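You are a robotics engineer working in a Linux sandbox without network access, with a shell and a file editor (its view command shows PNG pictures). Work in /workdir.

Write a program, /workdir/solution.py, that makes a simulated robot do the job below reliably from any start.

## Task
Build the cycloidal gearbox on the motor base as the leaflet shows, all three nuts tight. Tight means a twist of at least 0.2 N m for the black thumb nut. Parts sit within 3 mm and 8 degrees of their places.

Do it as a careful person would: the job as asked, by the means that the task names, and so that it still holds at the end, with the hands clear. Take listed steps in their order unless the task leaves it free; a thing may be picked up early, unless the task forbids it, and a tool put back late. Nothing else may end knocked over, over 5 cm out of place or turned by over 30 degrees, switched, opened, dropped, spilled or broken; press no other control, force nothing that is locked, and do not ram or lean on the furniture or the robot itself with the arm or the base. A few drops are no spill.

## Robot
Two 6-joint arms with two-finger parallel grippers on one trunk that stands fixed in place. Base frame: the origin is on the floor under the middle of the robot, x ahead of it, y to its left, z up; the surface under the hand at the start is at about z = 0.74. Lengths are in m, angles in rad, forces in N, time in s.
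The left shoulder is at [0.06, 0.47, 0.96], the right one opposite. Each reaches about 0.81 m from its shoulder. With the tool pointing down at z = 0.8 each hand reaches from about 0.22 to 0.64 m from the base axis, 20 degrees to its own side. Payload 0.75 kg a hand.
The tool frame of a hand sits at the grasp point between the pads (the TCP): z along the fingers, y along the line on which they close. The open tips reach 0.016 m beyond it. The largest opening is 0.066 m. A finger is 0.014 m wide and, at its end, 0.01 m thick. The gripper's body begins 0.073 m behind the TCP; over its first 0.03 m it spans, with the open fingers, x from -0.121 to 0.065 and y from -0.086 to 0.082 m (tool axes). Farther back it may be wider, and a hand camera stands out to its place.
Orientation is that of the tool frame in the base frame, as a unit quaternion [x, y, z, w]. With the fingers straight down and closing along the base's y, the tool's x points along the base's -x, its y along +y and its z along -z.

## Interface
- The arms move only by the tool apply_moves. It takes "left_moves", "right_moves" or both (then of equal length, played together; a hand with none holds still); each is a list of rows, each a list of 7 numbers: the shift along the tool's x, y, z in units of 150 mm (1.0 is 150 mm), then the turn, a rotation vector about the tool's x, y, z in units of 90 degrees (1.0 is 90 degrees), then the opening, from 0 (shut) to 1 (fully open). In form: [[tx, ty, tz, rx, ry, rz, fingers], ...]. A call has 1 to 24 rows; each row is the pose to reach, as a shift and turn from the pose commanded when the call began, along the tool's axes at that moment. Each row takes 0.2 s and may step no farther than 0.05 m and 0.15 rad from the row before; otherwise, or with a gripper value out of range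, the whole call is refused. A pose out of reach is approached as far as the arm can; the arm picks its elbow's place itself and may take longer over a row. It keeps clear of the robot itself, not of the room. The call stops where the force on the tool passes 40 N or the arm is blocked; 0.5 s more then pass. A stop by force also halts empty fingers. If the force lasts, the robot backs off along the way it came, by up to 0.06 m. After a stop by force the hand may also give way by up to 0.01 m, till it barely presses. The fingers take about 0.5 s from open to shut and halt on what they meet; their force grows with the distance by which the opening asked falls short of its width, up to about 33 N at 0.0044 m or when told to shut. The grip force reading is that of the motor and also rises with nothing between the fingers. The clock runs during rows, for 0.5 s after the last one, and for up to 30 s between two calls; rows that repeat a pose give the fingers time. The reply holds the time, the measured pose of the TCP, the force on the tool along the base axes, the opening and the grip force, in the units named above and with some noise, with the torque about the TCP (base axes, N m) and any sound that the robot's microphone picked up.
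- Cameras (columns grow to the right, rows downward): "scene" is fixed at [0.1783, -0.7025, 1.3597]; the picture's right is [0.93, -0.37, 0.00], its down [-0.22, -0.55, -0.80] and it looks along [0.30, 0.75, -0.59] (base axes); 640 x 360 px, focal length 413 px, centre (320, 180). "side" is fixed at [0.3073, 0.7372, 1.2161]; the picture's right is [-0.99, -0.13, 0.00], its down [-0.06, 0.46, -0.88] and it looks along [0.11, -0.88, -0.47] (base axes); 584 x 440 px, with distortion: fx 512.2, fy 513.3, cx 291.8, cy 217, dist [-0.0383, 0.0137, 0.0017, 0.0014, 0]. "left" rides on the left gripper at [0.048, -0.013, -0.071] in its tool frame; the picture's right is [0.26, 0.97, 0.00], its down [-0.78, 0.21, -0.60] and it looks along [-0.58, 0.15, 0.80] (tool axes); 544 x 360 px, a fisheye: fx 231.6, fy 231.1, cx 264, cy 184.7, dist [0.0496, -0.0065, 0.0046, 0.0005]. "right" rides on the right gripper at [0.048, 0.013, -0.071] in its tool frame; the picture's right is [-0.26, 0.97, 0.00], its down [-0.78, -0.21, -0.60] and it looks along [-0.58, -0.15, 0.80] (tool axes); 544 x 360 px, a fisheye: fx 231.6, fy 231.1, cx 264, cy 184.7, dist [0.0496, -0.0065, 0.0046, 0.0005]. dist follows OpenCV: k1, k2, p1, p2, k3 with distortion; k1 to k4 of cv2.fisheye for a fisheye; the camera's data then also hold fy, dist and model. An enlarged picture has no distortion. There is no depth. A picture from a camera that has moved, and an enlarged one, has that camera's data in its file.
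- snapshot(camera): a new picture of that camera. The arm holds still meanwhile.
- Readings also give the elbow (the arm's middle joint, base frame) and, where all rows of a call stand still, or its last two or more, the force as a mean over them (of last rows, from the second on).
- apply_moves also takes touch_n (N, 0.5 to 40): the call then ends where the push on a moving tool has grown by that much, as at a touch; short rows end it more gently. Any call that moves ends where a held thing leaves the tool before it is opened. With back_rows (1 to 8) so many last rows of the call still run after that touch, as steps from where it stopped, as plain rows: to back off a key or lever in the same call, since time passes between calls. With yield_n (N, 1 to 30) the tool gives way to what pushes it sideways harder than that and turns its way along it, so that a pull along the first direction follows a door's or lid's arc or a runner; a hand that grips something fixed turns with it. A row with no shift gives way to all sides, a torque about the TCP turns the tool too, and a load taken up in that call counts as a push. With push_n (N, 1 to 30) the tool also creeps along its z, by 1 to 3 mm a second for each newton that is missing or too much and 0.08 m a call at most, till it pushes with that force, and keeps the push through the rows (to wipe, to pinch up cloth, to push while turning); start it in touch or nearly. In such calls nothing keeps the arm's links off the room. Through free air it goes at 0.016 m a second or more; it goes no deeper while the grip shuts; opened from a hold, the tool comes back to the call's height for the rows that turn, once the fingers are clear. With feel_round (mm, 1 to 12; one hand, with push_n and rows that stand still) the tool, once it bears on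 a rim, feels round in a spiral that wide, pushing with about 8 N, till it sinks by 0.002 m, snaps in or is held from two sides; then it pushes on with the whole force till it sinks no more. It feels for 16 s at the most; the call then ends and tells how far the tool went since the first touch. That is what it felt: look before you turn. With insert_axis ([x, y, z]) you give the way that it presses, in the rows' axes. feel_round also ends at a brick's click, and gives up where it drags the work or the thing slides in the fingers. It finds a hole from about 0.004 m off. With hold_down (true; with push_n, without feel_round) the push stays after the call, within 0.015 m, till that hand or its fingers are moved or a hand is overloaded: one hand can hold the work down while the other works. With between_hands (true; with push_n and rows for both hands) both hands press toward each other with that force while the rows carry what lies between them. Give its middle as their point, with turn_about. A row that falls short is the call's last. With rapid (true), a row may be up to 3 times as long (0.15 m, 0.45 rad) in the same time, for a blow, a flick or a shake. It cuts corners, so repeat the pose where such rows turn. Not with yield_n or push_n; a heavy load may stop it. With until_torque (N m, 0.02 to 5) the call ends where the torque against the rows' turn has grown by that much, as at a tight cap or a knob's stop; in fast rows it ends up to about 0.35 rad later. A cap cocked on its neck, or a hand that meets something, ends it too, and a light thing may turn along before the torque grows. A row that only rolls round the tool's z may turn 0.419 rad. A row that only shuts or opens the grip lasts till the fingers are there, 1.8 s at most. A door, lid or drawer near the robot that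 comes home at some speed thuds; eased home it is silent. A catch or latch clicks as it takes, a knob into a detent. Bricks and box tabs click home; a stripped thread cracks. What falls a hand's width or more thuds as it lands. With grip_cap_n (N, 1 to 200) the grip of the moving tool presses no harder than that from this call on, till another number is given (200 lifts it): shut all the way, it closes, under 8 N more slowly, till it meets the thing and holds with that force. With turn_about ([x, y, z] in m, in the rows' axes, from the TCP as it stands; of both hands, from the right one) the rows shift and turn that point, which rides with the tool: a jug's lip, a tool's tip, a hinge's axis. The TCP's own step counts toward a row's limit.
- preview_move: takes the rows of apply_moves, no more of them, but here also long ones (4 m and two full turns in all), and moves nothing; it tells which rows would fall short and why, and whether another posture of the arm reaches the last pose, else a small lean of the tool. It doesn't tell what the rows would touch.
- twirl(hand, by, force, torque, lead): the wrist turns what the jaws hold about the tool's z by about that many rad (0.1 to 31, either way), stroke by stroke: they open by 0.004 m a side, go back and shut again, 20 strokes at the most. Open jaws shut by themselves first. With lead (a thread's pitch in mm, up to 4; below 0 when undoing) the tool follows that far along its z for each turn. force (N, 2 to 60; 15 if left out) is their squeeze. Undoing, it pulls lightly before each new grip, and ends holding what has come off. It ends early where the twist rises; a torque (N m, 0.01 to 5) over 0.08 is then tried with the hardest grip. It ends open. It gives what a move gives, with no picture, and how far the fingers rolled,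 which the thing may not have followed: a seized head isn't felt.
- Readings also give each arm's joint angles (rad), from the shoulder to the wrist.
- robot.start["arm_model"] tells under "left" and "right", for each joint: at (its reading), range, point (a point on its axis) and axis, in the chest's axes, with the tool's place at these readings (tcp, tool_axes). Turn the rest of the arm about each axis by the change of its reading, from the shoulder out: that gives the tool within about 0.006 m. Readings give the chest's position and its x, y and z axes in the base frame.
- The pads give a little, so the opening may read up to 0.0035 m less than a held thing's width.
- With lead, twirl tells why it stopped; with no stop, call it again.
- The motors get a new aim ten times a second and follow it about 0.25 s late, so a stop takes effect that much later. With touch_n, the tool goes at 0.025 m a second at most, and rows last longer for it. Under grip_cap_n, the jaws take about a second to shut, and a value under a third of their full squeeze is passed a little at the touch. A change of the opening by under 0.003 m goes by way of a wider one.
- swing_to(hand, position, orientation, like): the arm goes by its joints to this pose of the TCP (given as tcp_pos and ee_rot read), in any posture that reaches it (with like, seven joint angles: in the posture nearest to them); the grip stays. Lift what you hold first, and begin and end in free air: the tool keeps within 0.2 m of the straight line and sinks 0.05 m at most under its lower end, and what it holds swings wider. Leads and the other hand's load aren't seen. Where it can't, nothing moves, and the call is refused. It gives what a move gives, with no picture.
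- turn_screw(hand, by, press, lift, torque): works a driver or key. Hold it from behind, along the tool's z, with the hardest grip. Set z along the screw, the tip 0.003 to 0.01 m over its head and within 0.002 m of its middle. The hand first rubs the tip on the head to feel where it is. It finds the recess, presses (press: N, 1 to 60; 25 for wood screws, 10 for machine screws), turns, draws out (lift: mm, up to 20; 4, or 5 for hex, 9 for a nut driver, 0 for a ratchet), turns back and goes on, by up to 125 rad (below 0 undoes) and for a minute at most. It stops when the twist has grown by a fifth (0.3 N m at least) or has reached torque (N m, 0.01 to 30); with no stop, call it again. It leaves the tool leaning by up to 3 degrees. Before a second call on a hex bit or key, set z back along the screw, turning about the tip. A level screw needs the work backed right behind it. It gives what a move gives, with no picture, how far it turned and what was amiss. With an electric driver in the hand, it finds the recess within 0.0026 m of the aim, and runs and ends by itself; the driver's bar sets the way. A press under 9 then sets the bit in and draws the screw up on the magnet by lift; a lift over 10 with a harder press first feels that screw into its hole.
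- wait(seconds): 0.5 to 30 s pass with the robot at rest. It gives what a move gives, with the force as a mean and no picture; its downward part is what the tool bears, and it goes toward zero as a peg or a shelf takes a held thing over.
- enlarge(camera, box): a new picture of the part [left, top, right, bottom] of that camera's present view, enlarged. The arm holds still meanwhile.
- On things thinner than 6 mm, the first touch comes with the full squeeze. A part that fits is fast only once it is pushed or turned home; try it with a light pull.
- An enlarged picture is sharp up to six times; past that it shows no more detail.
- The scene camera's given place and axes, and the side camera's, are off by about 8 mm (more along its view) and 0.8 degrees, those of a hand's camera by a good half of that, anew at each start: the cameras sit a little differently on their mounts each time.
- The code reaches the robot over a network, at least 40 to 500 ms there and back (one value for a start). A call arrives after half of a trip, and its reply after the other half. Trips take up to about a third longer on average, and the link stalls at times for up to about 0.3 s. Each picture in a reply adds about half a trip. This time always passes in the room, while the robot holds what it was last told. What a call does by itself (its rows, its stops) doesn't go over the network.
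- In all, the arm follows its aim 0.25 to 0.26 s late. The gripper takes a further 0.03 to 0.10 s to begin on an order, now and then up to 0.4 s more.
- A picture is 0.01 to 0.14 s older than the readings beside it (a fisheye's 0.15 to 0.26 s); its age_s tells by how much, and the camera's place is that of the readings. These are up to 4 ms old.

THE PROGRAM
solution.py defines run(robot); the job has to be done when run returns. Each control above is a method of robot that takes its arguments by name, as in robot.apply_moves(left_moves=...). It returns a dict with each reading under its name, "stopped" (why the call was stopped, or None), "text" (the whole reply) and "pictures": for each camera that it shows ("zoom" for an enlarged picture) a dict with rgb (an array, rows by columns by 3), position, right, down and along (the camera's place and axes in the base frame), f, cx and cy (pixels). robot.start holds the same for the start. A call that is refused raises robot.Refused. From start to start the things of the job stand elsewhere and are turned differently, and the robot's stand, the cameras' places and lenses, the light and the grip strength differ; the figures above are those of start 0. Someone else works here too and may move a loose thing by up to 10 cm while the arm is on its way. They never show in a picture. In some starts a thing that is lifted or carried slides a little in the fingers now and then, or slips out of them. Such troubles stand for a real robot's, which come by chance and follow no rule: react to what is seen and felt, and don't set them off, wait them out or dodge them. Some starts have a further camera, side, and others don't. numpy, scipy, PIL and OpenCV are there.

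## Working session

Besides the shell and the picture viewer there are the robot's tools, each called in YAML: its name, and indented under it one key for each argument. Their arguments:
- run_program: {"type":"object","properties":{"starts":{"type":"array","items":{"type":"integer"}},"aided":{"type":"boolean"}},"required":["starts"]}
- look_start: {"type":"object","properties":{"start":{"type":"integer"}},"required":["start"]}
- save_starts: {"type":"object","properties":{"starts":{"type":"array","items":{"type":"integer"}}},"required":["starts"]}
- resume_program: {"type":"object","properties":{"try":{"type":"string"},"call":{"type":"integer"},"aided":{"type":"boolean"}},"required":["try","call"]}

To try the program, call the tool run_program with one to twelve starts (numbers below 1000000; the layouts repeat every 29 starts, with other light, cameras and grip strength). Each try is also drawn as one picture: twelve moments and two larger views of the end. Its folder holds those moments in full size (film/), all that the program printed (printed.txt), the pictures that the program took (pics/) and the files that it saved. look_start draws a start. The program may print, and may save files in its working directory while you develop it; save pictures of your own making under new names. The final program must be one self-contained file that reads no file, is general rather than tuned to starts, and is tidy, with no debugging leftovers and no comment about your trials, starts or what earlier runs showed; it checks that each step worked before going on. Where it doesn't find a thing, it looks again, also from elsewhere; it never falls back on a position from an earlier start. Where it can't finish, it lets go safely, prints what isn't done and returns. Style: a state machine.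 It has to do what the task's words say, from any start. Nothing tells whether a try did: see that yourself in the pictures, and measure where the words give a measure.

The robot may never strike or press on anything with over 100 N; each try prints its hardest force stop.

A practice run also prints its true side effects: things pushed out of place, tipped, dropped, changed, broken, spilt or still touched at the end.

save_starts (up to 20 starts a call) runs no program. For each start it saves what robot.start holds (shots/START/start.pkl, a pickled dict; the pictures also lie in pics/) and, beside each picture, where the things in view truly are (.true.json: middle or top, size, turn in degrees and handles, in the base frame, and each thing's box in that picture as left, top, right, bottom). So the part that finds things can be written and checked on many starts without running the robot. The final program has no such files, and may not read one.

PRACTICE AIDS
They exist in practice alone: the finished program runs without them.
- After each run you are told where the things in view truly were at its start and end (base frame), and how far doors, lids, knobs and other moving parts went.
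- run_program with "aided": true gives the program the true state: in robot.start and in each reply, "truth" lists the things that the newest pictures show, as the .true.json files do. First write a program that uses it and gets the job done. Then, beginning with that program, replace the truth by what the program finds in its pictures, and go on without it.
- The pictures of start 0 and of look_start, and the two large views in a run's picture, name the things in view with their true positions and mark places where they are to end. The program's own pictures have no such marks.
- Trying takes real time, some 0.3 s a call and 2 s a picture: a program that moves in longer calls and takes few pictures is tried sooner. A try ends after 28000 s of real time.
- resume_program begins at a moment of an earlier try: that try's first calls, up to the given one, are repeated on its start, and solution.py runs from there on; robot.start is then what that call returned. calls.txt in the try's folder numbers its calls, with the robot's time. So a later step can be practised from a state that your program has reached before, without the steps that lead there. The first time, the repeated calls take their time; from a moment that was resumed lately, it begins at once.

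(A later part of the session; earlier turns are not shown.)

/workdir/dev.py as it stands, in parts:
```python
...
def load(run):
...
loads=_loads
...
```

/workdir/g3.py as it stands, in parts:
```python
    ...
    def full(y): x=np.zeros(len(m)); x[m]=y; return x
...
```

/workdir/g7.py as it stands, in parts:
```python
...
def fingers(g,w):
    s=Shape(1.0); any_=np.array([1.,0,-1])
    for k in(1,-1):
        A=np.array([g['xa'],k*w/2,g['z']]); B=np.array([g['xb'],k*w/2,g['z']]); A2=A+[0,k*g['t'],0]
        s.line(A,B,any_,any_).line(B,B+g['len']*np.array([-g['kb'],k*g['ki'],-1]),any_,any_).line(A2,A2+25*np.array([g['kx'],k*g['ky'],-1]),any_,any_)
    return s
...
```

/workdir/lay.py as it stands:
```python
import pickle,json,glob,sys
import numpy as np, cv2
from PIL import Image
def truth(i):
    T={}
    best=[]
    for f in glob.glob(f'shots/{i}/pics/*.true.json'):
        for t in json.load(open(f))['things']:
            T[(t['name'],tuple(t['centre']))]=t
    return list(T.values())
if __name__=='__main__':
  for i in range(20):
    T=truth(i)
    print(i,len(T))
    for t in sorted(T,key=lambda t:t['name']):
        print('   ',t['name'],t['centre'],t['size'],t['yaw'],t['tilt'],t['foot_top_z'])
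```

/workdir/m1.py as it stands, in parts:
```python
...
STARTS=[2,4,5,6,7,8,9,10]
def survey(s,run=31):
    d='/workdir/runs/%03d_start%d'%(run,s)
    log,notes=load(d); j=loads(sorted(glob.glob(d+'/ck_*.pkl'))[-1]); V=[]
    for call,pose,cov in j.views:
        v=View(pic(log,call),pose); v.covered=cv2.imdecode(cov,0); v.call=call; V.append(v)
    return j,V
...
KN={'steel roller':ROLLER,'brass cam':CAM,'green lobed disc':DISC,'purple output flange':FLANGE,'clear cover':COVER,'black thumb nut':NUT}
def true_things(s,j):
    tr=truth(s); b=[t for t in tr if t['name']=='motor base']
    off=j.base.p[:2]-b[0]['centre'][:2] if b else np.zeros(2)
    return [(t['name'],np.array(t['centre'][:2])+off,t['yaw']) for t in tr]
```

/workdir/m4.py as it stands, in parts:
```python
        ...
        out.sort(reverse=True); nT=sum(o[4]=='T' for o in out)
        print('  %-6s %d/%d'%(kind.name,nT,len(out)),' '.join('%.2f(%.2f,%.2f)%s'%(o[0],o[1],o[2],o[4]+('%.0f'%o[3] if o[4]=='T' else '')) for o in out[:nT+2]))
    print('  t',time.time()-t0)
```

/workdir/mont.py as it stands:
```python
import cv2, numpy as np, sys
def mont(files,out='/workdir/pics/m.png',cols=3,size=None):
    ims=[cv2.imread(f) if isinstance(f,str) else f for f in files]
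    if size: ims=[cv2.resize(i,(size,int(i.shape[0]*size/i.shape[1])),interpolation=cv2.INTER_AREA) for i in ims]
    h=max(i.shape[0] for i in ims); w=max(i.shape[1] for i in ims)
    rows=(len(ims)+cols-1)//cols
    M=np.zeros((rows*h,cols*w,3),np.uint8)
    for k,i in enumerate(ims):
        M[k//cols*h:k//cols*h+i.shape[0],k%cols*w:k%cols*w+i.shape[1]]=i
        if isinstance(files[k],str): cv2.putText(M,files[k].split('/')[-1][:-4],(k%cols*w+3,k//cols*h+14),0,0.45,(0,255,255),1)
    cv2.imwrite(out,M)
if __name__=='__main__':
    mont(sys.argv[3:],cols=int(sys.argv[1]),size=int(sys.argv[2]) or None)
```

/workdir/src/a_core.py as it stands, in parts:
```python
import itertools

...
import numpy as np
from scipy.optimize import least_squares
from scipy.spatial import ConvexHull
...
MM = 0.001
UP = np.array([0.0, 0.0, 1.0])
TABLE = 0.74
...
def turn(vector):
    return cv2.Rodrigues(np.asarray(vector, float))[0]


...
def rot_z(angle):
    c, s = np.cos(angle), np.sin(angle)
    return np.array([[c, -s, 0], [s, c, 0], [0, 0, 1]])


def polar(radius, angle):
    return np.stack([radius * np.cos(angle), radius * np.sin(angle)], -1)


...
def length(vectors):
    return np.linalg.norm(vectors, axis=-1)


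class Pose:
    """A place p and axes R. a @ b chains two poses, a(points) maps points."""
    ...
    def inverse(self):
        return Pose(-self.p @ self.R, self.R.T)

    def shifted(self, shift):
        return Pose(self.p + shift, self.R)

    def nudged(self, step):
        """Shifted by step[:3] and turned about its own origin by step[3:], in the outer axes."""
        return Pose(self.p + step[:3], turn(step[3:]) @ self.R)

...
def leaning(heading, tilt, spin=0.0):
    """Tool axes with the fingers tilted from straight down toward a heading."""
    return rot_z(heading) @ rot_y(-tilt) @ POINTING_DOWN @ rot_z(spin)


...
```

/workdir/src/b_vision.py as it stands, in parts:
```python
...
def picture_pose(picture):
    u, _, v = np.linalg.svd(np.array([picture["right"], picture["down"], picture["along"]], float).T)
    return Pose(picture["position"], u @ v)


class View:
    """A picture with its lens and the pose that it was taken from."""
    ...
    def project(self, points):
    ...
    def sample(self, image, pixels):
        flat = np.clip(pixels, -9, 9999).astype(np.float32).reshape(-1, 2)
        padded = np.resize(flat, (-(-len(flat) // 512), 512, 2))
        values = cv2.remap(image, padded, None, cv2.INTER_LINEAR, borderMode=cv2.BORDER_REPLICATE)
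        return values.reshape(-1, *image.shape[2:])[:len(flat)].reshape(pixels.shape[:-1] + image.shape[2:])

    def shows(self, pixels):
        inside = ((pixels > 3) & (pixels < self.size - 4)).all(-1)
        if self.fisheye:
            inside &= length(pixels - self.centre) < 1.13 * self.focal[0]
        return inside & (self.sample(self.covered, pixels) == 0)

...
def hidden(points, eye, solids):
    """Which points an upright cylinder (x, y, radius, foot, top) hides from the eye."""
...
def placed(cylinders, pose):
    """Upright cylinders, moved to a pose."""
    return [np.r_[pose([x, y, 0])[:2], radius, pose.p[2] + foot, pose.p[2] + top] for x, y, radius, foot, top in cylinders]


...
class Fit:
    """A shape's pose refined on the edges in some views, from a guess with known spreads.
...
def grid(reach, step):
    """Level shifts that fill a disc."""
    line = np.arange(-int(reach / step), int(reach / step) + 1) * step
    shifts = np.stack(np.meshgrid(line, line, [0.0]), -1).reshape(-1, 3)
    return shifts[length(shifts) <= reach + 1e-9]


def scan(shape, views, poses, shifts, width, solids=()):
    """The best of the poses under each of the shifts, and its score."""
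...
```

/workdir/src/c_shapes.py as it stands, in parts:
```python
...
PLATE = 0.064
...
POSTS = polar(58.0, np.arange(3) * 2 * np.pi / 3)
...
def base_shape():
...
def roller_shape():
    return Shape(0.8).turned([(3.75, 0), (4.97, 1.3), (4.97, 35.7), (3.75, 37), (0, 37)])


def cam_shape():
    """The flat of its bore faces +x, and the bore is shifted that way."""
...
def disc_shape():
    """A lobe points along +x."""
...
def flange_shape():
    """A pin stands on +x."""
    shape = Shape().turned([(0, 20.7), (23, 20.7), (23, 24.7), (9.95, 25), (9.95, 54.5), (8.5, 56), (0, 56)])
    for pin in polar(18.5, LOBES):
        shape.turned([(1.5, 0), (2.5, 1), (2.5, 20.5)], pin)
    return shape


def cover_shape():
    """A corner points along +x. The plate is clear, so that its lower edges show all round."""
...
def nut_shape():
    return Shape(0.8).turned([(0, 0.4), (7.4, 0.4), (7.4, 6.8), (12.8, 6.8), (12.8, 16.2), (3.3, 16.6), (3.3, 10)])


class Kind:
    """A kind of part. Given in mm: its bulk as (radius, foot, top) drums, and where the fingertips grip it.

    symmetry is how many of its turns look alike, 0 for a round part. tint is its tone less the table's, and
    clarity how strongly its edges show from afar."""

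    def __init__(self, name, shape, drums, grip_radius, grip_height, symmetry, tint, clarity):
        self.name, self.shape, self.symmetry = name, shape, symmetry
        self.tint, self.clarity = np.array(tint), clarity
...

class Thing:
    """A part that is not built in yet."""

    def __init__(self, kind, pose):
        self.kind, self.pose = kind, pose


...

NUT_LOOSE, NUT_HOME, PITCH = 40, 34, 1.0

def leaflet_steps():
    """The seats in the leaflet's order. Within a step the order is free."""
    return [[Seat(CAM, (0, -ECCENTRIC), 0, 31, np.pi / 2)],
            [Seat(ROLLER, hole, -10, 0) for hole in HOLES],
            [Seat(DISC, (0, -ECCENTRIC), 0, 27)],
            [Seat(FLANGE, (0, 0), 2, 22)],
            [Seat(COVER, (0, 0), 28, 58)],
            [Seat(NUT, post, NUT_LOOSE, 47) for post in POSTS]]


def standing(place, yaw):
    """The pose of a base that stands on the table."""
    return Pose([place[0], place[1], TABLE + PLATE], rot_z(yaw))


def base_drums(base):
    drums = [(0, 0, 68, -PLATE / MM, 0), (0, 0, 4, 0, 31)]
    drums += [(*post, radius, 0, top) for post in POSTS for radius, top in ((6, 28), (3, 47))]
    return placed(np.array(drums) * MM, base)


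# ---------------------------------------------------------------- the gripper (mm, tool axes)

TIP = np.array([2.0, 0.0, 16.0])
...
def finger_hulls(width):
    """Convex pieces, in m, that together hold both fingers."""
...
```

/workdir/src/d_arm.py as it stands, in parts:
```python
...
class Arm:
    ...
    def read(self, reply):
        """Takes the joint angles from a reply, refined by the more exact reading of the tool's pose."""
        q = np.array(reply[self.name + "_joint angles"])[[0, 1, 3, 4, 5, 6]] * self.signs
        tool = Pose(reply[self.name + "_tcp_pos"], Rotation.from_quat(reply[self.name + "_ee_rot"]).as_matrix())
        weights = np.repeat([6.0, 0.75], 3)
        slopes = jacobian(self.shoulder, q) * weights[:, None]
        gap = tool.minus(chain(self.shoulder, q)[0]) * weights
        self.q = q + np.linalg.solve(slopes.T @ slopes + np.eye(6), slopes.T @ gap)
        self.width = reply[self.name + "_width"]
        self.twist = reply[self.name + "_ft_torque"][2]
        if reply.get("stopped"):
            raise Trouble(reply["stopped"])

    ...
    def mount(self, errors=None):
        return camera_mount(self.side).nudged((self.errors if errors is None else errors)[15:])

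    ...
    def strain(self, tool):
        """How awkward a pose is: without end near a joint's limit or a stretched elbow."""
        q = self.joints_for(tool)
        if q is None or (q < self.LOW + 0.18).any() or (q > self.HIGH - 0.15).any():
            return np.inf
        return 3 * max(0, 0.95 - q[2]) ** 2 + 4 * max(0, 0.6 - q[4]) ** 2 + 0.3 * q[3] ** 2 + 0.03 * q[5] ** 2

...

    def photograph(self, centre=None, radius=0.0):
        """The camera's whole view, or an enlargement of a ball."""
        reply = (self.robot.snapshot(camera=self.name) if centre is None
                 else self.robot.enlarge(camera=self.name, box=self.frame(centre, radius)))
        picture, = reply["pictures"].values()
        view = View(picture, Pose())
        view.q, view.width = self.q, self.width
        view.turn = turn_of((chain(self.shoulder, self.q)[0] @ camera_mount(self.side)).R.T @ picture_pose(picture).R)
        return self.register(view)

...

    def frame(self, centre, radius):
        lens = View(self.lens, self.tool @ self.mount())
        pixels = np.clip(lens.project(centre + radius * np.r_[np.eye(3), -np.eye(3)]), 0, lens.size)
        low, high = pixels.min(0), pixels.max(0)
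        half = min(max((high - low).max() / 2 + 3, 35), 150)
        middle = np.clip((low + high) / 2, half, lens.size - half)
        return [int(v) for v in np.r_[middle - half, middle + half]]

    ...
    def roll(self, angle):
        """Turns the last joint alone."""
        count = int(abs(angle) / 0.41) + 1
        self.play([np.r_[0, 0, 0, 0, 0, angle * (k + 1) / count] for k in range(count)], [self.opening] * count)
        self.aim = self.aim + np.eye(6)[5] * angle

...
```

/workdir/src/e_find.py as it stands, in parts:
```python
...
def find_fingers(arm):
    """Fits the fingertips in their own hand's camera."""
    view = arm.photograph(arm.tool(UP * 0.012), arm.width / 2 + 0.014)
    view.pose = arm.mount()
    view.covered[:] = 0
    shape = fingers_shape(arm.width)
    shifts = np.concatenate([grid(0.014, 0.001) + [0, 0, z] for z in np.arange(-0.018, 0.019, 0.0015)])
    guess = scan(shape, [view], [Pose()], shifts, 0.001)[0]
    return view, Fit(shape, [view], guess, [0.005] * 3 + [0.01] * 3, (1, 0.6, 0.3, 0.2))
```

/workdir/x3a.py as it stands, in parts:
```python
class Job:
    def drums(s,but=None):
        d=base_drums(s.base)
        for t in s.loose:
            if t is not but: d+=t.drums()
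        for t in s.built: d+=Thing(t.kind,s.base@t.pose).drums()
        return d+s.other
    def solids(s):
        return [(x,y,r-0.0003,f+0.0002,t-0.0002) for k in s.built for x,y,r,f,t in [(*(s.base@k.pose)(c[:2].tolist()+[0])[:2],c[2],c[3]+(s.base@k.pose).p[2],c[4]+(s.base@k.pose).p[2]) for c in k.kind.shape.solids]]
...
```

```bash
cd /workdir; cp -r src old/src_ctx5a; python3 - <<'EOF'
p='src/c_shapes.py'; s=open(p).read()
a=s.index('class Kind:'); b=s.index('class Thing:')
s=s[:a]+'''def rings(drums, spacing=0.007):
    """Points on the tops and sides of upright cylinders."""
    points = []
    for x, y, radius, foot, top in drums:
        for r in np.arange(radius, 0, -0.012):
            count = int(2 * np.pi * r / spacing) + 4
            ring = [x, y] + polar(r, np.arange(count) * 2 * np.pi / count)
            heights = np.linspace(top, foot, int((top - foot) / spacing) + 2)[:5] if r == radius else [top]
            points += [np.c_[ring, np.full(count, z)] for z in heights]
    return np.concatenate(points)


class Kind:
    """A kind of part. Given in mm: its bulk as (radius, foot, top) drums, and where the fingertips grip it.

    symmetry is how many of its turns look alike, 0 for a round part. tint is its tone less the table's, and
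    clarity the least strength of its edges from afar."""

    def __init__(self, name, shape, drums, grip_radius, grip_height, symmetry, tint, clarity):
        self.name, self.shape, self.symmetry = name, shape, symmetry
        self.tint, self.clarity = np.array(tint), clarity
        self.drums = np.array([(0, 0, *drum) for drum in drums]) * MM
        self.points = rings(self.drums)
        self.radius, self.height = self.drums[:, 2].max(), self.drums[:, 4].max()
        self.grip_width, self.grip_height = 2 * grip_radius * MM, grip_height * MM
        self.size = max(self.radius, self.height / 2)

    def middle(self, pose):
        return pose(UP * self.height / 2)

    def spins(self, step):
        """Turns about its axis that show it in every way."""
        return [Pose(R=rot_z(angle)) for angle in np.arange(0, 2 * np.pi / (self.symmetry or 1000), step)]


BASE = base_shape()
BASE_DRUMS = np.array([(0, 0, 68, -PLATE / MM, 0), (0, 0, 4, 0, 31)]
                      + [(*post, radius, 0, top) for post in POSTS for radius, top in ((6, 28), (3, 47))]) * MM
CAM = Kind("cam", cam_shape(), [(9, 0, 22)], 9, 11, 1, (-0.35, -0.55, -1.2), 0.56)
ROLLER = Kind("roller", roller_shape(), [(5, 0, 37)], 5, 24, 0, (-0.33, -0.33, -0.33), 0.29)
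DISC = Kind("disc", disc_shape(), [(29.3, 0, 10), (12, 10, 22)], 12, 13.5, 6, (-1.1, -0.5, -0.9), 0.48)
FLANGE = Kind("flange", flange_shape(), [(23, 0, 25), (10, 25, 56)], 10, 41, 6, (-0.55, -0.9, -0.2), 0.2)
COVER = Kind("cover", cover_shape(), [(68, 0, 6), (18, 6, 20)], 18, 10, 3, (-1.0, -1.0, -1.0), 0.3)
NUT = Kind("nut", nut_shape(), [(13, 0, 16.5)], 13, 8, 0, (-1.0, -1.0, -1.0), 0.62)


'''+s[b:]
a=s.index('def base_drums'); b=s.index('# ---------------------------------------------------------------- the gripper')
s=s[:a].rstrip()+'\n\n\n'+s[b:]
open(p,'w').write(s)

p='src/e_find.py'; s=open(p).read()
s+='''

class TableTop:
    """What some views show on the table. Their median, seen from straight above, tells where to look closer."""

    STEP = 0.002
    WOOD = np.array([0.23, 0.01, -0.35])

    def __init__(self, views, station, solids):
        self.views, self.solids = views, solids
        xs, ys = np.arange(-0.215, 0.255, self.STEP), np.arange(-0.37, 0.4, self.STEP)
        self.places = np.stack(np.meshgrid(station[0] + xs, station[1] + ys, TABLE + 0.013, indexing="ij"), -1)[:, :, 0]
        layers = []
        for view in views:
            pixels = view.project(self.places)
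            seen = view.shows(pixels) & (length(self.places - view.pose.p) < 0.55)
            seen[seen] = ~hidden(self.places[seen], view.pose.p, solids[:1])
            tones = view.sample(view.tones(), pixels)
            layers.append(np.ma.array(tones - np.median(tones[seen], 0), mask=np.repeat(~seen, 3)))
        self.tones = np.ma.median(np.ma.array(layers), 0).filled(0).astype(np.float32)

    def wood(self):
        """Points on top of the roller holder."""
        mask = np.uint8(length(self.tones - self.WOOD) < 0.22)
        for operation in (cv2.MORPH_CLOSE, cv2.MORPH_OPEN):
            mask = cv2.morphologyEx(mask, operation, np.ones((9, 9)), borderValue=0)
        return self.places[::3, ::3][cv2.dilate(mask, np.ones((3, 3)))[::3, ::3] > 0] + UP * 0.005

    def spots(self, kind):
        """Places that have this kind's tint, the most marked first."""
        blur = kind.grip_width / 3 / self.STEP
        inner, outer = (cv2.GaussianBlur(self.tones, (0, 0), factor * blur) for factor in (1, 2.5))
        marked = (inner - outer) @ kind.tint / (kind.tint @ kind.tint)
        peaks = (marked == cv2.dilate(marked, np.ones((9, 9)))) & (marked > 0.15)
        peaks &= length(inner - kind.tint) < max(0.5, 0.5 * length(kind.tint))
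        return self.places[peaks][np.argsort(-marked[peaks])]

    def match(self, kind, spot):
        """The pose near a spot at which a part's edges show best, and how clearly."""
        views = [view for view in self.views
                 if view.shows(view.project(spot[None]))[0] and not hidden(spot[None], view.pose.p, self.solids)[0]]
        views = sorted(views, key=lambda view: length(view.pose.p - spot))[:6]
        poses = [Pose([*spot[:2], TABLE]) @ spin for spin in kind.spins(max(0.15, 0.1 / kind.radius * (kind is CAM)))]
        if not views:
            return poses[0], 0.0
        pose, score = scan(kind.shape, views, poses, grid(0.005 + kind.height / 5, 0.0015), 0.001, self.solids)
        return pose, score / kind.clarity

    def find(self, kind, count, taken, least):
        """Up to so many parts of a kind, away from the points that other things take."""
        spots = [spot for spot in self.spots(kind) if length(taken[:, :2] - spot[:2]).min() > 0.008][:count * 2 + 6]
        things = []
        for pose, clarity in sorted((self.match(kind, spot) for spot in spots), key=lambda match: -match[1]):
            if clarity > least and all(length(pose.p - thing.pose.p) > 1.5 * kind.radius for thing in things):
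                things.append(Thing(kind, pose))
        return things[:count]
'''
open(p,'w').write(s)
EOF
cat > m5.py <<'EOF'
from m1 import *
for s in STARTS:
  j,V=survey(s); tr=true_things(s,j)
  for name,vs in (('all',V),('8',V[6:10]+V[16:20])):
    t0=time.time(); sol=placed(BASE_DRUMS,j.base); top=TableTop(vs,j.base.p,sol); wood=top.wood(); taken=np.r_[j.base(rings(BASE_DRUMS)),wood]; out=[]
    for kind,n in ((NUT,3),(DISC,1),(CAM,1),(COVER,1),(FLANGE,1),(ROLLER,7)):
        th=top.find(kind,n+1,taken,0.8); o=[]
        for t in th:
            e,nm=min((length(q-t.pose.p[:2]),nm) for nm,q,y in tr); c=top.match(kind,t.pose.p+UP*0.013)[1]
            o.append('%.1f'%c+(':%.0f'%(e*1e3) if KN.get(nm) is kind and e<0.022 else 'X'+('(%.2f,%.2f)'%tuple((t.pose.p-j.base.p)[:2]))))
        for t in th[:n]: taken=np.r_[taken,t.pose(kind.points)]
        out.append(kind.name+('!!' if len(th)<n else '')+' '+' '.join(o))
    print(s,name,len(V),'wood',len(wood),'|'.join(out),'t%.0f'%(time.time()-t0))
EOF
python3 m5.py
```

```text
2 all 20 wood 305 nut 1.3:1 1.3:0 1.2:2|disc 1.4:1 0.9X(0.12,-0.20)|cam 1.3:3 0.9X(-0.02,0.39)|cover 1.3:13|flange 2.3:1|roller 1.8:3 1.7:2 1.5:1 1.4:2 1.4:1 1.3:2 1.3:1 0.9X(0.25,0.40) t17
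2 8 20 wood 433 nut 1.2:1 1.2:0 1.0:2 0.8X(0.12,-0.20)|disc 1.3:2 1.0X(0.12,-0.20)|cam 1.1:3 0.8X(-0.02,0.39)|cover 1.5:13|flange 2.3:1|roller 1.8:3 1.5:2 1.4:1 1.3:2 1.3:1 1.3:2 1.1X(0.01,-0.36) 1.1:3 t13
4 all 20 wood 330 nut 1.4:2 1.3:2 1.3:0 0.8X(0.10,-0.20)|disc 1.4:1|cam 1.3:2 0.9X(-0.02,0.39)|cover 2.7:12|flange 2.8:1|roller 1.9:1 1.7:2 1.6:1 1.6:1 1.5:1 1.4:3 1.4:2 0.9X(0.14,-0.38) t18
4 8 20 wood 520 nut 1.3:2 1.2:2 1.1:0 0.9X(0.11,-0.20)|disc 1.3:1|cam 1.2:2|cover 2.6:14|flange 2.6:1|roller 1.9:1 1.8:3 1.7:1 1.6:1 1.5:1 1.5:1 1.4X(0.01,-0.36) 1.3:0 t10
5 all 20 wood 358 nut 1.4:2 1.3:1 1.2:1 0.9X(0.05,-0.21)|disc 1.4:1 0.9X(0.05,-0.21)|cam 1.1:2|cover 1.2:15|flange 2.3:1|roller 1.6:2 1.5:2 1.5:1 1.4:3 1.4:4 1.3:1 1.1:2 0.9X(0.01,-0.36) t20
5 8 20 wood 317 nut 1.2:1 1.1:1 1.0:1 0.9X(0.05,-0.21)|disc 1.2:1 0.9X(0.05,-0.21)|cam 1.1:1|cover 1.4:14|flange 2.1:0|roller 1.7:3 1.6:2 1.5:2 1.5:1 1.4X(0.01,-0.36) 1.3:0 1.2:1 0.9:3 t14
6 all 20 wood 329 nut 1.3:5 1.2:4 1.2:6 0.8X(0.00,-0.16)|disc 1.3:8|cam 1.1:7 0.9X(-0.02,0.39)|cover 2.4:16 0.9X(0.10,0.39)|flange 2.8:7|roller 1.8:8 1.8:6 1.8:5 1.6:3 1.6:4 1.5:6 1.3:6 0.8X(0.25,0.40) t16
6 8 20 wood 370 nut 1.1:4 1.1:4 1.1:6|disc 1.2:6|cam 0.9:6|cover 2.4:16|flange 2.3:6|roller 1.8:3 1.6:6 1.6:6 1.5:3 1.3:5 1.3:5 1.2:6 1.0X(0.01,-0.36) t14
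7 all 20 wood 302 nut 1.3:1 1.3:0 1.2:0 0.8X(0.14,-0.25)|disc 1.4:1|cam 1.1:1 0.9X(-0.02,0.39)|cover 2.5:12 1.1X(0.11,0.40)|flange 2.6:1|roller 1.8:3 1.7:1 1.7:3 1.7:2 1.6:1 1.6:2 1.5:2 1.0X(0.23,-0.22) t18
7 8 20 wood 384 nut 1.3:1 1.2:0 1.0:0 0.8X(0.14,-0.25)|disc 1.3:1|cam 1.0:2|cover 2.4:14|flange 2.5:4|roller 1.7:2 1.6:1 1.6:2 1.5:2 1.5:2 1.4:2 1.4:2 1.1X(0.01,-0.36) t10
8 all 20 wood 317 nut 1.3:3 1.3:4 1.3:1 0.9X(0.12,-0.26)|disc 1.6:3|cam 1.2:1 0.9X(-0.02,0.39)|cover 2.6:17|flange 2.3:3|roller 1.7:2 1.6:3 1.5:1 1.6:1 1.6:3 1.3:1 1.3:1 1.0X(0.26,0.39) t10
8 8 20 wood 498 nut 1.2:3 1.2:3 1.0:5 0.8X(0.12,-0.26)|disc 1.3:3|cam 1.0:2 0.8X(-0.02,0.39)|cover 2.2:17|flange 2.1:0|roller 1.5:2 1.4:2 1.4:2 1.3:4 1.3:3 1.1X(0.01,-0.36) 1.1:2 1.2:2 t10
9 all 20 wood 340 nut 1.4:0 1.3:1 1.1:0 0.8X(0.15,-0.23)|disc 1.3:2|cam 1.1:2 0.9X(-0.02,0.39)|cover 2.6:14 1.0X(0.11,0.40)|flange 2.5:0|roller 1.9:1 1.8:1 1.7:2 1.6:2 1.6:2 1.4:1 1.4:1 0.9X(0.25,0.40) t12
9 8 20 wood 482 nut 1.4:2 1.2:2 1.1:1 0.8X(0.15,-0.24)|disc 1.1:2|cam 1.1:2 0.9X(-0.02,0.39)|cover 2.4:13|flange 2.3:1|roller 1.9:2 1.7:2 1.5:0 1.4:1 1.5:1 1.3:2 1.3:2 1.2X(0.01,-0.36) t10
10 all 20 wood 355 nut 1.3:2 1.2:2 1.2:2 0.9X(0.09,-0.23)|disc 1.3:2|cam 1.2:1 0.9X(-0.02,0.39)|cover 2.4:14|flange 2.9:6|roller 1.9:3 1.7:3 1.7:3 1.6:1 1.6:3 1.6:3 1.4:2 1.0X(0.14,-0.37) t11
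10 8 20 wood 502 nut 1.2:3 1.1:1 1.1:2 0.8X(0.09,-0.23)|disc 1.3:2|cam 1.1:1|cover 2.3:15|flange 2.5:9|roller 1.6:1 1.7:3 1.6:1 1.5:2 1.5:2 1.5:3 1.2X(0.01,-0.36) 0.9X(0.05,0.40) t9
```

```bash
cd /workdir; python3 - <<'EOF'
p='src/c_shapes.py'; s=open(p).read()
s=s.replace('''Given in mm: its bulk as (radius, foot, top) drums, and''','''Given in mm: its bulk as upright cylinders, and''')
s=s.replace('''        self.drums = np.array([(0, 0, *drum) for drum in drums]) * MM
        self.points = rings(self.drums)
        self.radius, self.height = self.drums[:, 2].max(), self.drums[:, 4].max()
''','''        self.points = rings(np.array(drums) * MM)
        self.radius, self.height = length(self.points[:, :2]).max(), self.points[:, 2].max()
''')
a=s.index('CAM = Kind'); b=s.index('class Thing:')
s=s[:a]+'''COVER_DRUMS = ([(0, 0, 42, 0, 6), (0, 0, 18, 6, 20)]
               + [(*post * share, radius, 0, 6) for post in POSTS for share, radius in ((0.65, 22), (1, 10))])
CAM = Kind("cam", cam_shape(), [(0, 0, 9, 0, 22)], 9, 11, 1, (-0.35, -0.55, -1.2), 0.56)
ROLLER = Kind("roller", roller_shape(), [(0, 0, 5, 0, 37)], 5, 24, 0, (-0.33, -0.33, -0.33), 0.29)
DISC = Kind("disc", disc_shape(), [(0, 0, 29.3, 0, 10), (0, 0, 12, 10, 22)], 12, 13.5, 6, (-1.1, -0.5, -0.9), 0.48)
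FLANGE = Kind("flange", flange_shape(), [(0, 0, 23, 0, 25), (0, 0, 10, 25, 56)], 10, 41, 6, (-0.55, -0.9, -0.2), 0.3)
COVER = Kind("cover", cover_shape(), COVER_DRUMS, 18, 10, 3, (-1.0, -1.0, -1.0), 0.32)
NUT = Kind("nut", nut_shape(), [(0, 0, 13, 0, 16.5)], 13, 8, 0, (-1.0, -1.0, -1.0), 0.6)
KINDS = (COVER, DISC, FLANGE, CAM, NUT, ROLLER)


'''+s[b:]
s=s.replace('''    """A part that is not built in yet."""

    def __init__(self, kind, pose):
        self.kind, self.pose = kind, pose
''','''    """A part at a pose."""

    def __init__(self, kind, pose):
        self.kind, self.pose = kind, pose

    def points(self):
        return self.pose(self.kind.points)

    def ball(self, margin):
        return self.kind.middle(self.pose), self.kind.size + margin
''')
s=s.replace('NUT_LOOSE, NUT_HOME, PITCH = 40, 34, 1.0','NUT_HOME, NUT_PITCH = 0.034, 0.001').replace('NUT, post, NUT_LOOSE, 47','NUT, post, 40, 47')
open(p,'w').write(s)

p='src/e_find.py'; s=open(p).read()
s=s.replace('np.arange(-0.37, 0.4, self.STEP)','np.arange(-0.345, 0.395, self.STEP)')
s=s.replace('kind.spins(max(0.15, 0.1 / kind.radius * (kind is CAM)))','kind.spins(7 if kind is CAM else 0.15)')
s=s.replace('''class TableTop:''','''def fit_resting(view, thing, reach, solids):
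    """Fits a part that rests within reach of where it is thought to be."""
    shape, turns = thing.kind.shape, thing.kind.spins(0.07)
    spread = np.array([0.003, 0.003, 0.002, 0.01, 0.01, 0.001])
    pose = scan(shape, [view], [thing.pose], grid(reach, 0.001), 0.001, solids)[0]
    if len(turns) > 1:
        pose = Fit(shape, [view], pose, spread, (1, 0.6), solids).pose
        pose = scan(shape, [view], [pose @ spin for spin in turns], grid(0.001, 0.0005), 0.0004, solids)[0]
        spread[5] = 0.1
    return Fit(shape, [view], pose, spread, (1, 0.6, 0.3, 0.15), solids)


def fit_gripped(view, kind, tool, held):
    """Fits a part between the fingers. It can only have slid, or swung about the line on which they close."""
    axis = held.R[:, 2] * [1, 0, 1] / length(held.R[::2, 2])
    guess = tool @ Pose(held.p * [1, 0, 1], turn(np.cross(held.R[:, 2], axis)) @ held.R)
    axes = tool.R @ np.array([np.cross([0, 1, 0], axis), [0, 1, 0], axis]).T
    spread = np.array([0.002, 0.0004, 0.002, 0.01, 0.04, 0.05 if kind.symmetry else 0.001])
    prior = np.kron(np.eye(2), axes) @ np.diag(spread ** -2) @ np.kron(np.eye(2), axes).T
    pivot = Pose(UP * kind.grip_height)
    swung = [(guess @ pivot).nudged(np.r_[0, 0, 0, axes[:, 1] * angle]) @ pivot.inverse() for angle in np.arange(-9, 10) * 0.07]
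    slid = scan(kind.shape, [view], swung, grid(0.01, 0.001)[:, [0, 2, 1]] @ axes.T, 0.0007)[0]
    still, moved = (Fit(kind.shape, [view], pose, prior, (1.5, 1, 0.6, 0.3, 0.15)) for pose in (guess, slid))
    return moved if moved.score > still.score + 0.05 else still


def fit_seated(view, kind, seat, solids):
    """Fits a part that is on its seat, or stuck somewhere above it."""
    pose = scan(kind.shape, [view], [seat], np.arange(-0.008, 0.03, 0.0005)[:, None] * seat.R[:, 2], 0.0005, solids)[0]
    spread = [0.0003, 0.0003, 0.002, 0.01, 0.01, 0.02 if kind.symmetry else 0.001]
    return Fit(kind.shape, [view], pose, spread, (1, 0.6, 0.3, 0.2), solids)


class TableTop:''')
open(p,'w').write(s)

p='src/d_arm.py'; s=open(p).read()
s=s.replace('''    def photograph(self, centre=None, radius=0.0):
        """The camera's whole view, or an enlargement of a ball."""
        reply = (self.robot.snapshot(camera=self.name) if centre is None
                 else self.robot.enlarge(camera=self.name, box=self.frame(centre, radius)))
''','''    def photograph(self, *balls):
        """An enlargement that holds these (centre, radius) balls, or with none the camera's whole view."""
        reply = (self.robot.enlarge(camera=self.name, box=self.frame(balls)) if balls
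                 else self.robot.snapshot(camera=self.name))
''')
s=s.replace('''    def frame(self, centre, radius):
        lens = View(self.lens, self.tool @ self.mount())
        pixels = np.clip(lens.project(centre + radius * np.r_[np.eye(3), -np.eye(3)]), 0, lens.size)
''','''    def frame(self, balls):
        lens = View(self.lens, self.tool @ self.mount())
        points = np.concatenate([centre + radius * np.r_[lens.pose.R.T, -lens.pose.R.T] for centre, radius in balls])
        pixels = np.clip(lens.project(points), 0, lens.size)
''')
s=s.replace('''self.twist = reply[self.name + "_ft_torque"][2]''','''self.torque = np.array(reply[self.name + "_ft_torque"])''')
open(p,'w').write(s)
p='src/e_find.py'; s=open(p).read()
s=s.replace('arm.photograph(arm.tool(UP * 0.012), arm.width / 2 + 0.014)','arm.photograph((arm.tool(UP * 0.012), arm.width / 2 + 0.014))')
open(p,'w').write(s)
EOF
cat > src/f_plan.py <<'EOF'


# ---------------------------------------------------------------- room for the hand

def box_corners(xs, ys, zs):
    return np.array([[x, y, z] for x in xs for y in ys for z in zs]) * MM


BODY = [box_corners((-35, 65), (-86, 86), (-73, -200)), box_corners((-121, 0), (-45, 45), (-73, -200))]


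class Room:
    """What stands at the station, as points, to tell how much room a pose leaves the hand."""

    def __init__(self, station, points):
        self.origin, self.points = np.r_[station[:2], TABLE], points

    def crowding(self, tools, width):
        """For each tool pose, a cost that rises steeply as the hand nears a thing or the station's bounds."""
        pieces = [*finger_hulls(width), *BODY]
        planes = [np.unique(ConvexHull(piece).equations.round(6), axis=0) for piece in pieces]
        firsts = np.cumsum([0] + [len(faces) for faces in planes[:-1]])
        planes, corners = np.concatenate(planes), np.concatenate(pieces)
        costs = []
        for tool in tools:
            near = self.points[length(self.points - tool.p) < 0.19]
            heights = tool.inverse()(near) @ planes[:, :3].T + planes[:, 3]
            ahead, aside, up = (tool(corners) - self.origin).T
            things = np.maximum.reduceat(heights, firsts, 1).min(initial=up.min() + 0.004)
            leaflet = (0.22 - ahead) * 0.87 + up * 0.5
            neighbours = np.maximum(0.35 - abs(aside), up - 0.22)
            bounds = min(leaflet.min(), neighbours.min())
            costs.append(np.exp(min(2 - things / 0.002, 9)) + np.exp(min(-1 - bounds / 0.015, 9)))
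        return np.array(costs)

    def free_places(self, radius):
        """Places on the table, within both arms' reach, that leave room round a part. The roomiest come first."""
        places = self.origin + grid(0.14, 0.02)
        gaps = np.array([length(self.points[:, :2] - place[:2]).min() for place in places]) - radius
        chosen = []
        for place, gap in sorted(zip(places, gaps), key=lambda pair: -pair[1]):
            if gap > 0.015 and all(length(place - other) > 0.06 for other in chosen):
                chosen.append(place)
        return chosen


# ---------------------------------------------------------------- choosing grips

HEADINGS = np.arange(36) * np.pi / 18
TILTS = np.arange(-2, 9) / 10
OPEN_BY, RELEASE_BY = 0.012, 0.005


def grip_on(kind, heading, tilt):
    """The tool's pose in the axes of the part that it grips."""
    axes = leaning(heading, tilt)
    return Pose(UP * (kind.grip_height + 0.003 * abs(tilt)) - axes @ TIP * MM, axes)


class Stance:
    """The cost, by arm, tilt and heading, of each grip on a part at one pose."""

    def __init__(self, arms, room, thing, opened_by):
        self.arms, self.kind, self.pose = arms, thing.kind, thing.pose
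        tools = [thing.pose @ grip_on(thing.kind, heading, tilt) for tilt in TILTS for heading in HEADINGS]
        costs = np.array([[self.awkwardness(arm, tool) for tool in tools] for arm in arms])
        usable = np.nonzero(np.isfinite(costs).any(0))[0]
        costs[:, usable] += room.crowding([tools[k] for k in usable], thing.kind.grip_width + opened_by)
        self.costs = costs.reshape(len(arms), len(TILTS), len(HEADINGS))

    @staticmethod
    def awkwardness(arm, tool):
        cost = 4 * (1 + tool.R[2, 2]) + 2 * max(0, tool.R[2, 0]) + arm.strain(tool)
        return cost + 0.3 * arm.strain(tool.shifted(UP * 0.07)) if cost < np.inf else cost


class Carry:
    """The cheapest way to take a part from one stance to another, turned by so many heading steps."""

    def __init__(self, start, end, steps):
        costs = start.costs + np.roll(end.costs, -steps, -1)
        arm, row, column = np.unravel_index(costs.argmin(), costs.shape)
        self.cost, self.arm = costs.min(), start.arms[arm]
        self.grip = grip_on(start.kind, HEADINGS[column], TILTS[row])
        self.goal = end.pose @ Pose(R=rot_z(HEADINGS[steps]))
        self.seated = True


def direct_carry(start, seat, turned=0):
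    """Straight to the seat, in the best of the turns that look alike."""
    step = len(HEADINGS) // (start.kind.symmetry or len(HEADINGS))
    seats = [Carry(start, seat, steps) for steps in range(0, len(HEADINGS), step)]
    return min(seats, key=lambda carry: carry.cost)


def plan_carry(start, seat, room):
    """Straight to the seat where that is easy, else first to a free place on the table."""
    best = direct_carry(start, seat)
    for place in room.free_places(start.kind.radius)[:6] if best.cost > 3.5 else []:
        stop = Stance(start.arms, room, Thing(start.kind, Pose(place)), OPEN_BY)
        for steps in range(len(HEADINGS)):
            carry, onward = Carry(start, stop, steps), copy.copy(stop)
            onward.costs = np.roll(stop.costs, -steps, -1)
            carry.cost += direct_carry(onward, seat).cost + 2
            carry.seated = False
            best = min(best, carry, key=lambda way: way.cost)
    return best
EOF
sed -i 's/def direct_carry(start, seat, turned=0)/def direct_carry(start, seat)/' src/f_plan.py
sed -i 's/^import itertools/import copy\nimport itertools/; s/import least_squares/import least_squares, linear_sum_assignment/' src/a_core.py
cat > m6.py <<'EOF'
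from m1 import *
j0=loads('runs/031_start2/ck_61.pkl'); arms=j0.arms
for a in arms: a.errors=a.errors*0
def layout(s):
    tr=truth(s); b=[t for t in tr if t['name']=='motor base']
    if not b: return None
    base=standing(b[0]['centre'],np.radians(b[0]['yaw']+90)); things=[]
    for t in tr:
        if t['name'] in KN: things.append(Thing(KN[t['name']],Pose([*t['centre'][:2],TABLE],rot_z(np.radians(t['yaw']+180)))))
    h=[t for t in tr if t['name']=='roller holder'][0]['centre']
    wood=np.array([[h[0]+x,h[1]+y,TABLE+0.018] for x in np.arange(-.036,.037,.006) for y in np.arange(-.07,.071,.006)])
    return base,things,wood
for s in map(int,sys.argv[1:]):
    L=layout(s)
    if not L: continue
    base,loose,wood=L; built=[]; out=[]; t0=time.time()
    def room(but): return Room(base.p,np.concatenate([base(rings(BASE_DRUMS)),wood]+[t.points() for t in loose if t is not but]+[base(t.points()) for t in built]))
    for seats in leaflet_steps():
        while seats:
            kind=seats[0].kind; things=[t for t in loose if t.kind is kind]
            S=[Stance(arms,room(t),t,OPEN_BY) for t in things]; E=[Stance(arms,room(None),Thing(kind,base@x.pose),RELEASE_BY) for x in seats]
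            C=np.array([[min(direct_carry(a,b).cost,9)+0.01*a.costs.min().clip(0,99) for b in E] for a in S]); r,c=linear_sum_assignment(C); k=C[r,c].argmin(); t,x=things[r[k]],seats[c[k]]
            p=plan_carry(S[r[k]],E[c[k]],room(t)); tilt=np.arccos(-p.grip.R[2,2]); o='%s%s%.1f/%.1f'%(kind.name[:2],p.arm.name[0].upper(),tilt,p.cost)
            if not p.seated:
                d=direct_carry(S[r[k]],E[c[k]]).cost; t.pose=p.goal; p=plan_carry(Stance(arms,room(t),t,OPEN_BY),E[c[k]],room(t)); o+='(%.0f)>%s%.1f/%.1f'%(d,p.arm.name[0].upper(),np.arccos(-p.grip.R[2,2]),p.cost)+('' if p.seated else '!!')
            out.append(o); loose.remove(t); seats.remove(x); built.append(Thing(kind,x.pose))
    print(s,base.p[:2],' '.join(out),'t%.0f'%(time.time()-t0),flush=True)
EOF
(python3 m6.py 0 1 2 3 4 5 7 8 9 > /tmp/o1 2>&1 &  python3 m6.py 10 11 12 13 14 15 16 17 18 19 > /tmp/o2 2>&1; wait); cat /tmp/o1 /tmp/o2
```

```text
0 [ 0.405 -0.02 ] caL0.5/5.0(6)>R0.1/0.3 roR0.0/0.1 roL0.1/0.1 roL0.1/0.2 roL0.2/0.3 roL0.3/0.6 roL0.0/0.6 roR0.7/2.5 diL0.2/1.2 flL0.2/0.3 coR0.1/0.3 nuR0.0/0.2 nuR0.2/0.4 nuR0.3/0.5 t49
2 [0.455 0.03 ] caL0.2/0.6 roL0.1/0.1 roL0.1/0.1 roL0.0/0.2 roR0.2/0.4 roL0.2/0.5 roR0.2/0.6 roL0.6/3.9 diL0.2/1.2 flL0.6/1.6 coR0.4/0.8 nuL0.0/0.0 nuR0.1/0.2 nuR0.2/inf t38
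3 [ 0.455 -0.02 ] caR0.2/0.6 roR0.1/0.1 roR0.1/0.2 roR0.2/0.3 roL0.2/0.3 roL0.3/0.4 roL0.2/0.6 roL0.4/0.9 diL0.1/4.4(5)>R0.2/0.9 flL0.4/0.8 coR0.6/2.3 nuR0.0/0.0 nuR0.3/0.5 nuR0.4/0.9 t38
4 [0.455 0.03 ] caL0.2/2.8(inf)>L0.2/0.6 roL0.1/0.1 roL0.0/0.2 roR0.2/0.4 roL0.2/0.4 roR0.7/2.7 roL0.8/4.1 roL0.8/4.6 diL0.2/1.1 flL0.2/0.3 coR0.4/1.1 nuL0.0/0.1 nuR0.3/0.5 nuR0.6/1.9 t39
5 [ 0.455 -0.07 ] caL0.1/3.9(13)>R0.2/0.6 roR0.0/0.0 roR0.1/0.1 roR0.0/0.1 roR0.2/0.4 roL0.4/0.9 roL0.4/0.9 roL0.4/1.4 diL0.5/2.9 flR0.5/1.4 coR0.1/0.1 nuR0.1/0.2 nuR0.3/0.5 nuR0.0/0.5 t38
7 [0.455 0.03 ] caL0.2/1.1 roL0.1/0.1 roL0.1/0.1 roL0.0/0.2 roL0.2/0.3 roL0.2/0.4 roR0.2/0.5 roL0.3/0.9 diL0.2/1.1 flL0.2/0.4 coR0.4/1.0 nuL0.4/0.7 nuR0.5/1.1 nuR0.1/1.5 t27
8 [ 0.455 -0.07 ] caL0.2/2.8(inf)>R0.0/0.5 roR0.0/0.0 roR0.1/0.1 roL0.4/0.8 roL0.4/0.9 roL0.4/1.4 roL0.5/1.6 roR0.2/inf diR0.0/0.7 flL0.8/24.3 coR0.0/0.3 nuR0.0/0.1 nuR0.1/0.2 nuR0.3/0.5 t43
9 [ 0.455 -0.07 ] caR0.5/8106.7(8120)>R0.1/0.4 roR0.1/0.1 roR0.1/0.1 roL0.4/0.8 roL0.4/1.0 roL0.4/1.7 roL0.6/3.4 roL0.8/4.1 diL0.5/2.6 flR0.3/0.6 coR0.1/0.2 nuR0.0/0.4 nuL0.3/0.4 nuR0.3/0.5 t39
10 [0.455 0.03 ] caL0.2/0.9 roL0.0/0.3 roL0.1/0.1 roL0.0/0.4 roL0.1/0.2 roL0.5/1.8 roL0.6/2.2 roL0.2/2.8 diR0.6/4.8(5)>L0.2/1.1 flL0.4/0.8 coR0.4/1.0 nuR0.1/0.2 nuL0.2/0.2 nuR0.6/2.0 t32
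11 [ 0.405 -0.02 ] caL0.2/0.5 roR0.0/0.0 roL0.1/0.1 roR0.1/0.1 roL0.0/0.2 roL0.2/0.3 roL0.2/0.4 roL0.4/0.9 diL0.2/1.1 flR0.6/1.7 coR0.1/0.1 nuL0.0/0.0 nuR0.0/0.1 nuR0.3/0.6 t42
12 [0.405 0.08 ] caL0.5/3.8(19)>L0.0/0.4 roL0.0/0.1 roL0.0/0.2 roL0.0/0.2 roL0.1/0.3 roL0.0/0.3 roL0.2/1.8 roL0.2/2.2 diL0.1/0.8 flL0.1/1.3 coR0.4/1.1 nuR0.2/0.2 nuR0.7/2.6 nuR0.6/2.8 t49
13 [ 0.455 -0.12 ] caR0.1/0.7 roR0.0/0.0 roR0.2/0.3 roL0.6/2.1 roR0.7/2.4 roL0.5/2.7 roL0.7/3.1 roL0.7/5.6 diL0.7/10.7 flR0.0/0.0 coR0.0/0.1 nuR0.0/0.1 nuR0.0/0.1 nuR0.3/0.7 t37
Traceback (most recent call last):
  File "/workdir/m6.py", line 14, in <module>
    L=layout(s)
  File "/workdir/m6.py", line 10, in layout
    h=[t for t in tr if t['name']=='roller holder'][0]['centre']
      ~~~~~~~~~~~~~~~~~~~~~~~~~~~~~~~~~~~~~~~~~~~~~^^^
IndexError: list index out of range
```

```bash
cd /workdir; cat > m7.py <<'EOF'
from lay import *
R=[]
for s in range(20):
    T=truth(s); b=[t['centre'] for t in T if t['name']=='motor base']
    print(s,b[0][:2] if b else None,end='; ')
    for t in T:
        if t['name'] in ('steel roller','brass cam','green lobed disc','purple output flange','clear cover','black thumb nut'):
            c=np.array(t['centre'][:2]); d=[np.linalg.norm(c-[0.06,y]) for y in (0.47,-0.47)]
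            R.append((round(min(d),3),s,t['name'],t['centre'][:2],np.round(c-b[0][:2],3).tolist() if b else None))
print()
for r in sorted(R)[::-1][:22]: print(r)
EOF
python3 m7.py; python3 -c "
import pickle; s=pickle.load(open('/workdir/shots/2/start.pkl','rb')); print(s['arm_model']['left']['range'])"
```

```text
0 [0.405, -0.02]; 1 None; 2 [0.455, 0.03]; 3 [0.455, -0.02]; 4 [0.455, 0.03]; 5 [0.455, -0.07]; 6 None; 7 [0.455, 0.03]; 8 [0.455, -0.07]; 9 [0.455, -0.07]; 10 [0.455, 0.03]; 11 [0.405, -0.02]; 12 [0.405, 0.08]; 13 [0.455, -0.12]; 14 [0.455, 0.03]; 15 [0.505, 0.08]; 16 [0.455, -0.07]; 17 None; 18 [0.455, -0.07]; 19 None; 
(np.float64(0.739), 8, 'steel roller', [0.642, -0.014], [0.187, 0.056])
(np.float64(0.725), 15, 'green lobed disc', [0.672, 0.081], [0.167, 0.001])
(np.float64(0.718), 19, 'green lobed disc', [0.701, 0.146], None)
(np.float64(0.701), 2, 'black thumb nut', [0.624, -0.054], [0.169, -0.084])
(np.float64(0.7), 18, 'steel roller', [0.601, -0.026], [0.146, 0.044])
(np.float64(0.691), 1, 'purple output flange', [0.627, -0.075], None)
(np.float64(0.685), 11, 'purple output flange', [0.587, -0.032], [0.182, -0.012])
(np.float64(0.685), 6, 'brass cam', [0.577, 0.021], None)
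(np.float64(0.685), 4, 'steel roller', [0.571, -0.014], [0.116, -0.044])
(np.float64(0.683), 2, 'purple output flange', [0.638, 0.107], [0.183, 0.077])
(np.float64(0.682), 16, 'steel roller', [0.593, -0.045], [0.138, 0.025])
(np.float64(0.682), 14, 'black thumb nut', [0.567, -0.014], [0.112, -0.044])
(np.float64(0.681), 13, 'steel roller', [0.563, -0.011], [0.108, 0.109])
(np.float64(0.681), 0, 'steel roller', [0.594, -0.047], [0.189, -0.027])
(np.float64(0.678), 19, 'steel roller', [0.629, -0.102], None)
(np.float64(0.678), 10, 'green lobed disc', [0.606, -0.068], [0.151, -0.098])
(np.float64(0.675), 15, 'steel roller', [0.607, 0.075], [0.102, -0.005])
(np.float64(0.675), 10, 'steel roller', [0.635, 0.117], [0.18, 0.087])
(np.float64(0.674), 8, 'purple output flange', [0.571, -0.03], [0.116, 0.04])
(np.float64(0.673), 10, 'steel roller', [0.678, 0.203], [0.223, 0.173])
(np.float64(0.671), 3, 'clear cover', [0.682, -0.217], [0.227, -0.197])
(np.float64(0.669), 8, 'steel roller', [0.591, 0.063], [0.136, 0.133])
[[-3.05433, 3.05433], [-1.81514, 1.22173], [0.0, 0.0], [0.03491, 3.10669], [-3.05433, 3.05433], [-1.8326, 2.19911], [-3.05433, 3.05433]]
```

```bash
cd /workdir; cat > m8.py <<'EOF'
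from dev import *
ims=[]
for s in range(20):
    S=pickle.load(open('shots/%d/start.pkl'%s,'rb'))
    for cam in ('scene','side'):
        if cam not in S['pictures']: continue
        p=S['pictures'][cam]; v=View(p,picture_pose(p))
        for h in ('left','right'):
            tool=Pose(S[h+'_tcp_pos'],Rotation.from_quat(S[h+'_ee_rot']).as_matrix()); c=tool([0,0,-0.08]); u=v.project(c)
            if (u>30).all() and (u<v.size-30).all(): print(s,cam,h,u.round(),tool.inverse()(v.pose.p).round(2))
EOF
python3 m8.py; ls runs/031_start2/film; python3 -c "
from PIL import Image; import glob
for f in sorted(glob.glob('/workdir/runs/031_start2/film/*'))[:3]: print(f,Image.open(f).size)"
```

```text
0 scene right [230.  55.] [ 0.1  -0.63 -0.29]
0 side left [302.  48.] [ 0.06  0.53 -0.17]
1 scene left [310.  53.] [-0.41 -0.6  -0.59]
1 scene right [198. 145.] [-0.38 -0.24 -0.53]
1 side left [222.  69.] [ 0.18 -0.93 -0.24]
1 side right [302.  75.] [ 0.2  -0.57 -0.18]
2 scene left [338.  67.] [-0.37 -0.43 -0.67]
2 scene right [192. 119.] [-0.43 -0.14 -0.61]
2 side left [262. 134.] [ 0.35  1.04 -0.12]
2 side right [327. 107.] [ 0.28  1.34 -0.08]
3 scene left [410.  56.] [ 0.1   0.64 -0.36]
3 side left [244. 104.] [ 0.33 -1.11 -0.38]
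3 side right [271. 104.] [ 0.31 -0.87 -0.3 ]
4 scene left [310. 103.] [ 0.23  0.49 -0.4 ]
4 scene right [431.  34.] [ 0.15  0.83 -0.45]
4 side left [287.  82.] [ 0.19 -1.03 -0.18]
4 side right [275. 125.] [ 0.11 -0.68 -0.2 ]
5 scene left [382.  96.] [-0.03  0.5  -0.44]
5 side left [321. 104.] [ 0.2   0.99 -0.13]
5 side right [326. 102.] [ 0.24  1.24 -0.17]
6 scene right [241.  62.] [ 0.06 -0.55 -0.34]
6 side left [274.  69.] [ 0.15  0.58 -0.1 ]
6 side right [418.  36.] [-0.    0.95 -0.07]
7 scene left [381.  88.] [ 0.19  0.79 -0.46]
7 scene right [384.  90.] [ 0.24  1.05 -0.6 ]
7 side right [238.  99.] [ 0.19 -0.73 -0.14]
8 scene right [217.  40.] [ 0.08 -0.64 -0.33]
8 side left [366.  70.] [ 0.07  0.53 -0.16]
9 scene right [287.  57.] [ 0.13 -0.5  -0.41]
9 side left [321.  69.] [ 0.07  0.67 -0.16]
10 scene left [327.  30.] [-0.49 -0.42 -0.59]
10 scene right [194.  48.] [-0.56 -0.18 -0.54]
10 side left [325.  55.] [ 0.05  0.7  -0.24]
11 side left [272.  88.] [ 0.16  0.56 -0.13]
12 scene left [369.  38.] [ 0.15  0.52 -0.32]
12 side right [272.  31.] [-0.49  0.81 -0.2 ]
13 scene right [429.  75.] [ 0.36 -0.46 -0.31]
13 side left [295. 131.] [ 0.13  0.91 -0.37]
13 side right [282.  87.] [ 0.2   1.25 -0.4 ]
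14 scene left [289.  42.] [ 0.16  0.52 -0.27]
14 side right [310.  76.] [ 0.53 -0.45 -0.12]
15 scene left [394.  62.] [ 0.26  0.52 -0.34]
15 side left [227.  36.] [ 0.12 -0.96 -0.08]
15 side right [257.  64.] [ 0.12 -0.66 -0.1 ]
16 scene left [439.  80.] [-0.34  0.42 -0.45]
16 scene right [327.  37.] [-0.29  0.69 -0.53]
16 side left [222.  73.] [ 0.24 -1.03 -0.06]
16 side right [298. 115.] [ 0.3  -0.75 -0.12]
17 scene left [373.  71.] [-0.19  0.53 -0.33]
17 side left [249.  52.] [ 0.16 -0.9  -0.12]
17 side right [416.  96.] [ 0.26 -0.48 -0.14]
18 scene left [300.  32.] [-0.33 -1.01 -0.68]
18 scene right [249. 108.] [-0.33 -0.69 -0.64]
18 side left [262.  52.] [ 0.03 -0.97 -0.13]
18 side right [273.  48.] [ 0.03 -0.64 -0.1 ]
19 scene right [207.  65.] [-0.07 -0.63 -0.44]
19 side left [301.  96.] [ 0.1   0.55 -0.11]
19 side right [371.  61.] [ 0.01  0.87 -0.08]
00_0s.png
01_15s.png
02_21s.png
03_34s.png
04_45s.png
05_53s.png
06_67s.png
07_73s.png
08_87s.png
09_103s.png
10_109s.png
11_121s.png
/workdir/runs/031_start2/film/00_0s.png (640, 400)
/workdir/runs/031_start2/film/01_15s.png (640, 400)
/workdir/runs/031_start2/film/02_21s.png (640, 400)
```

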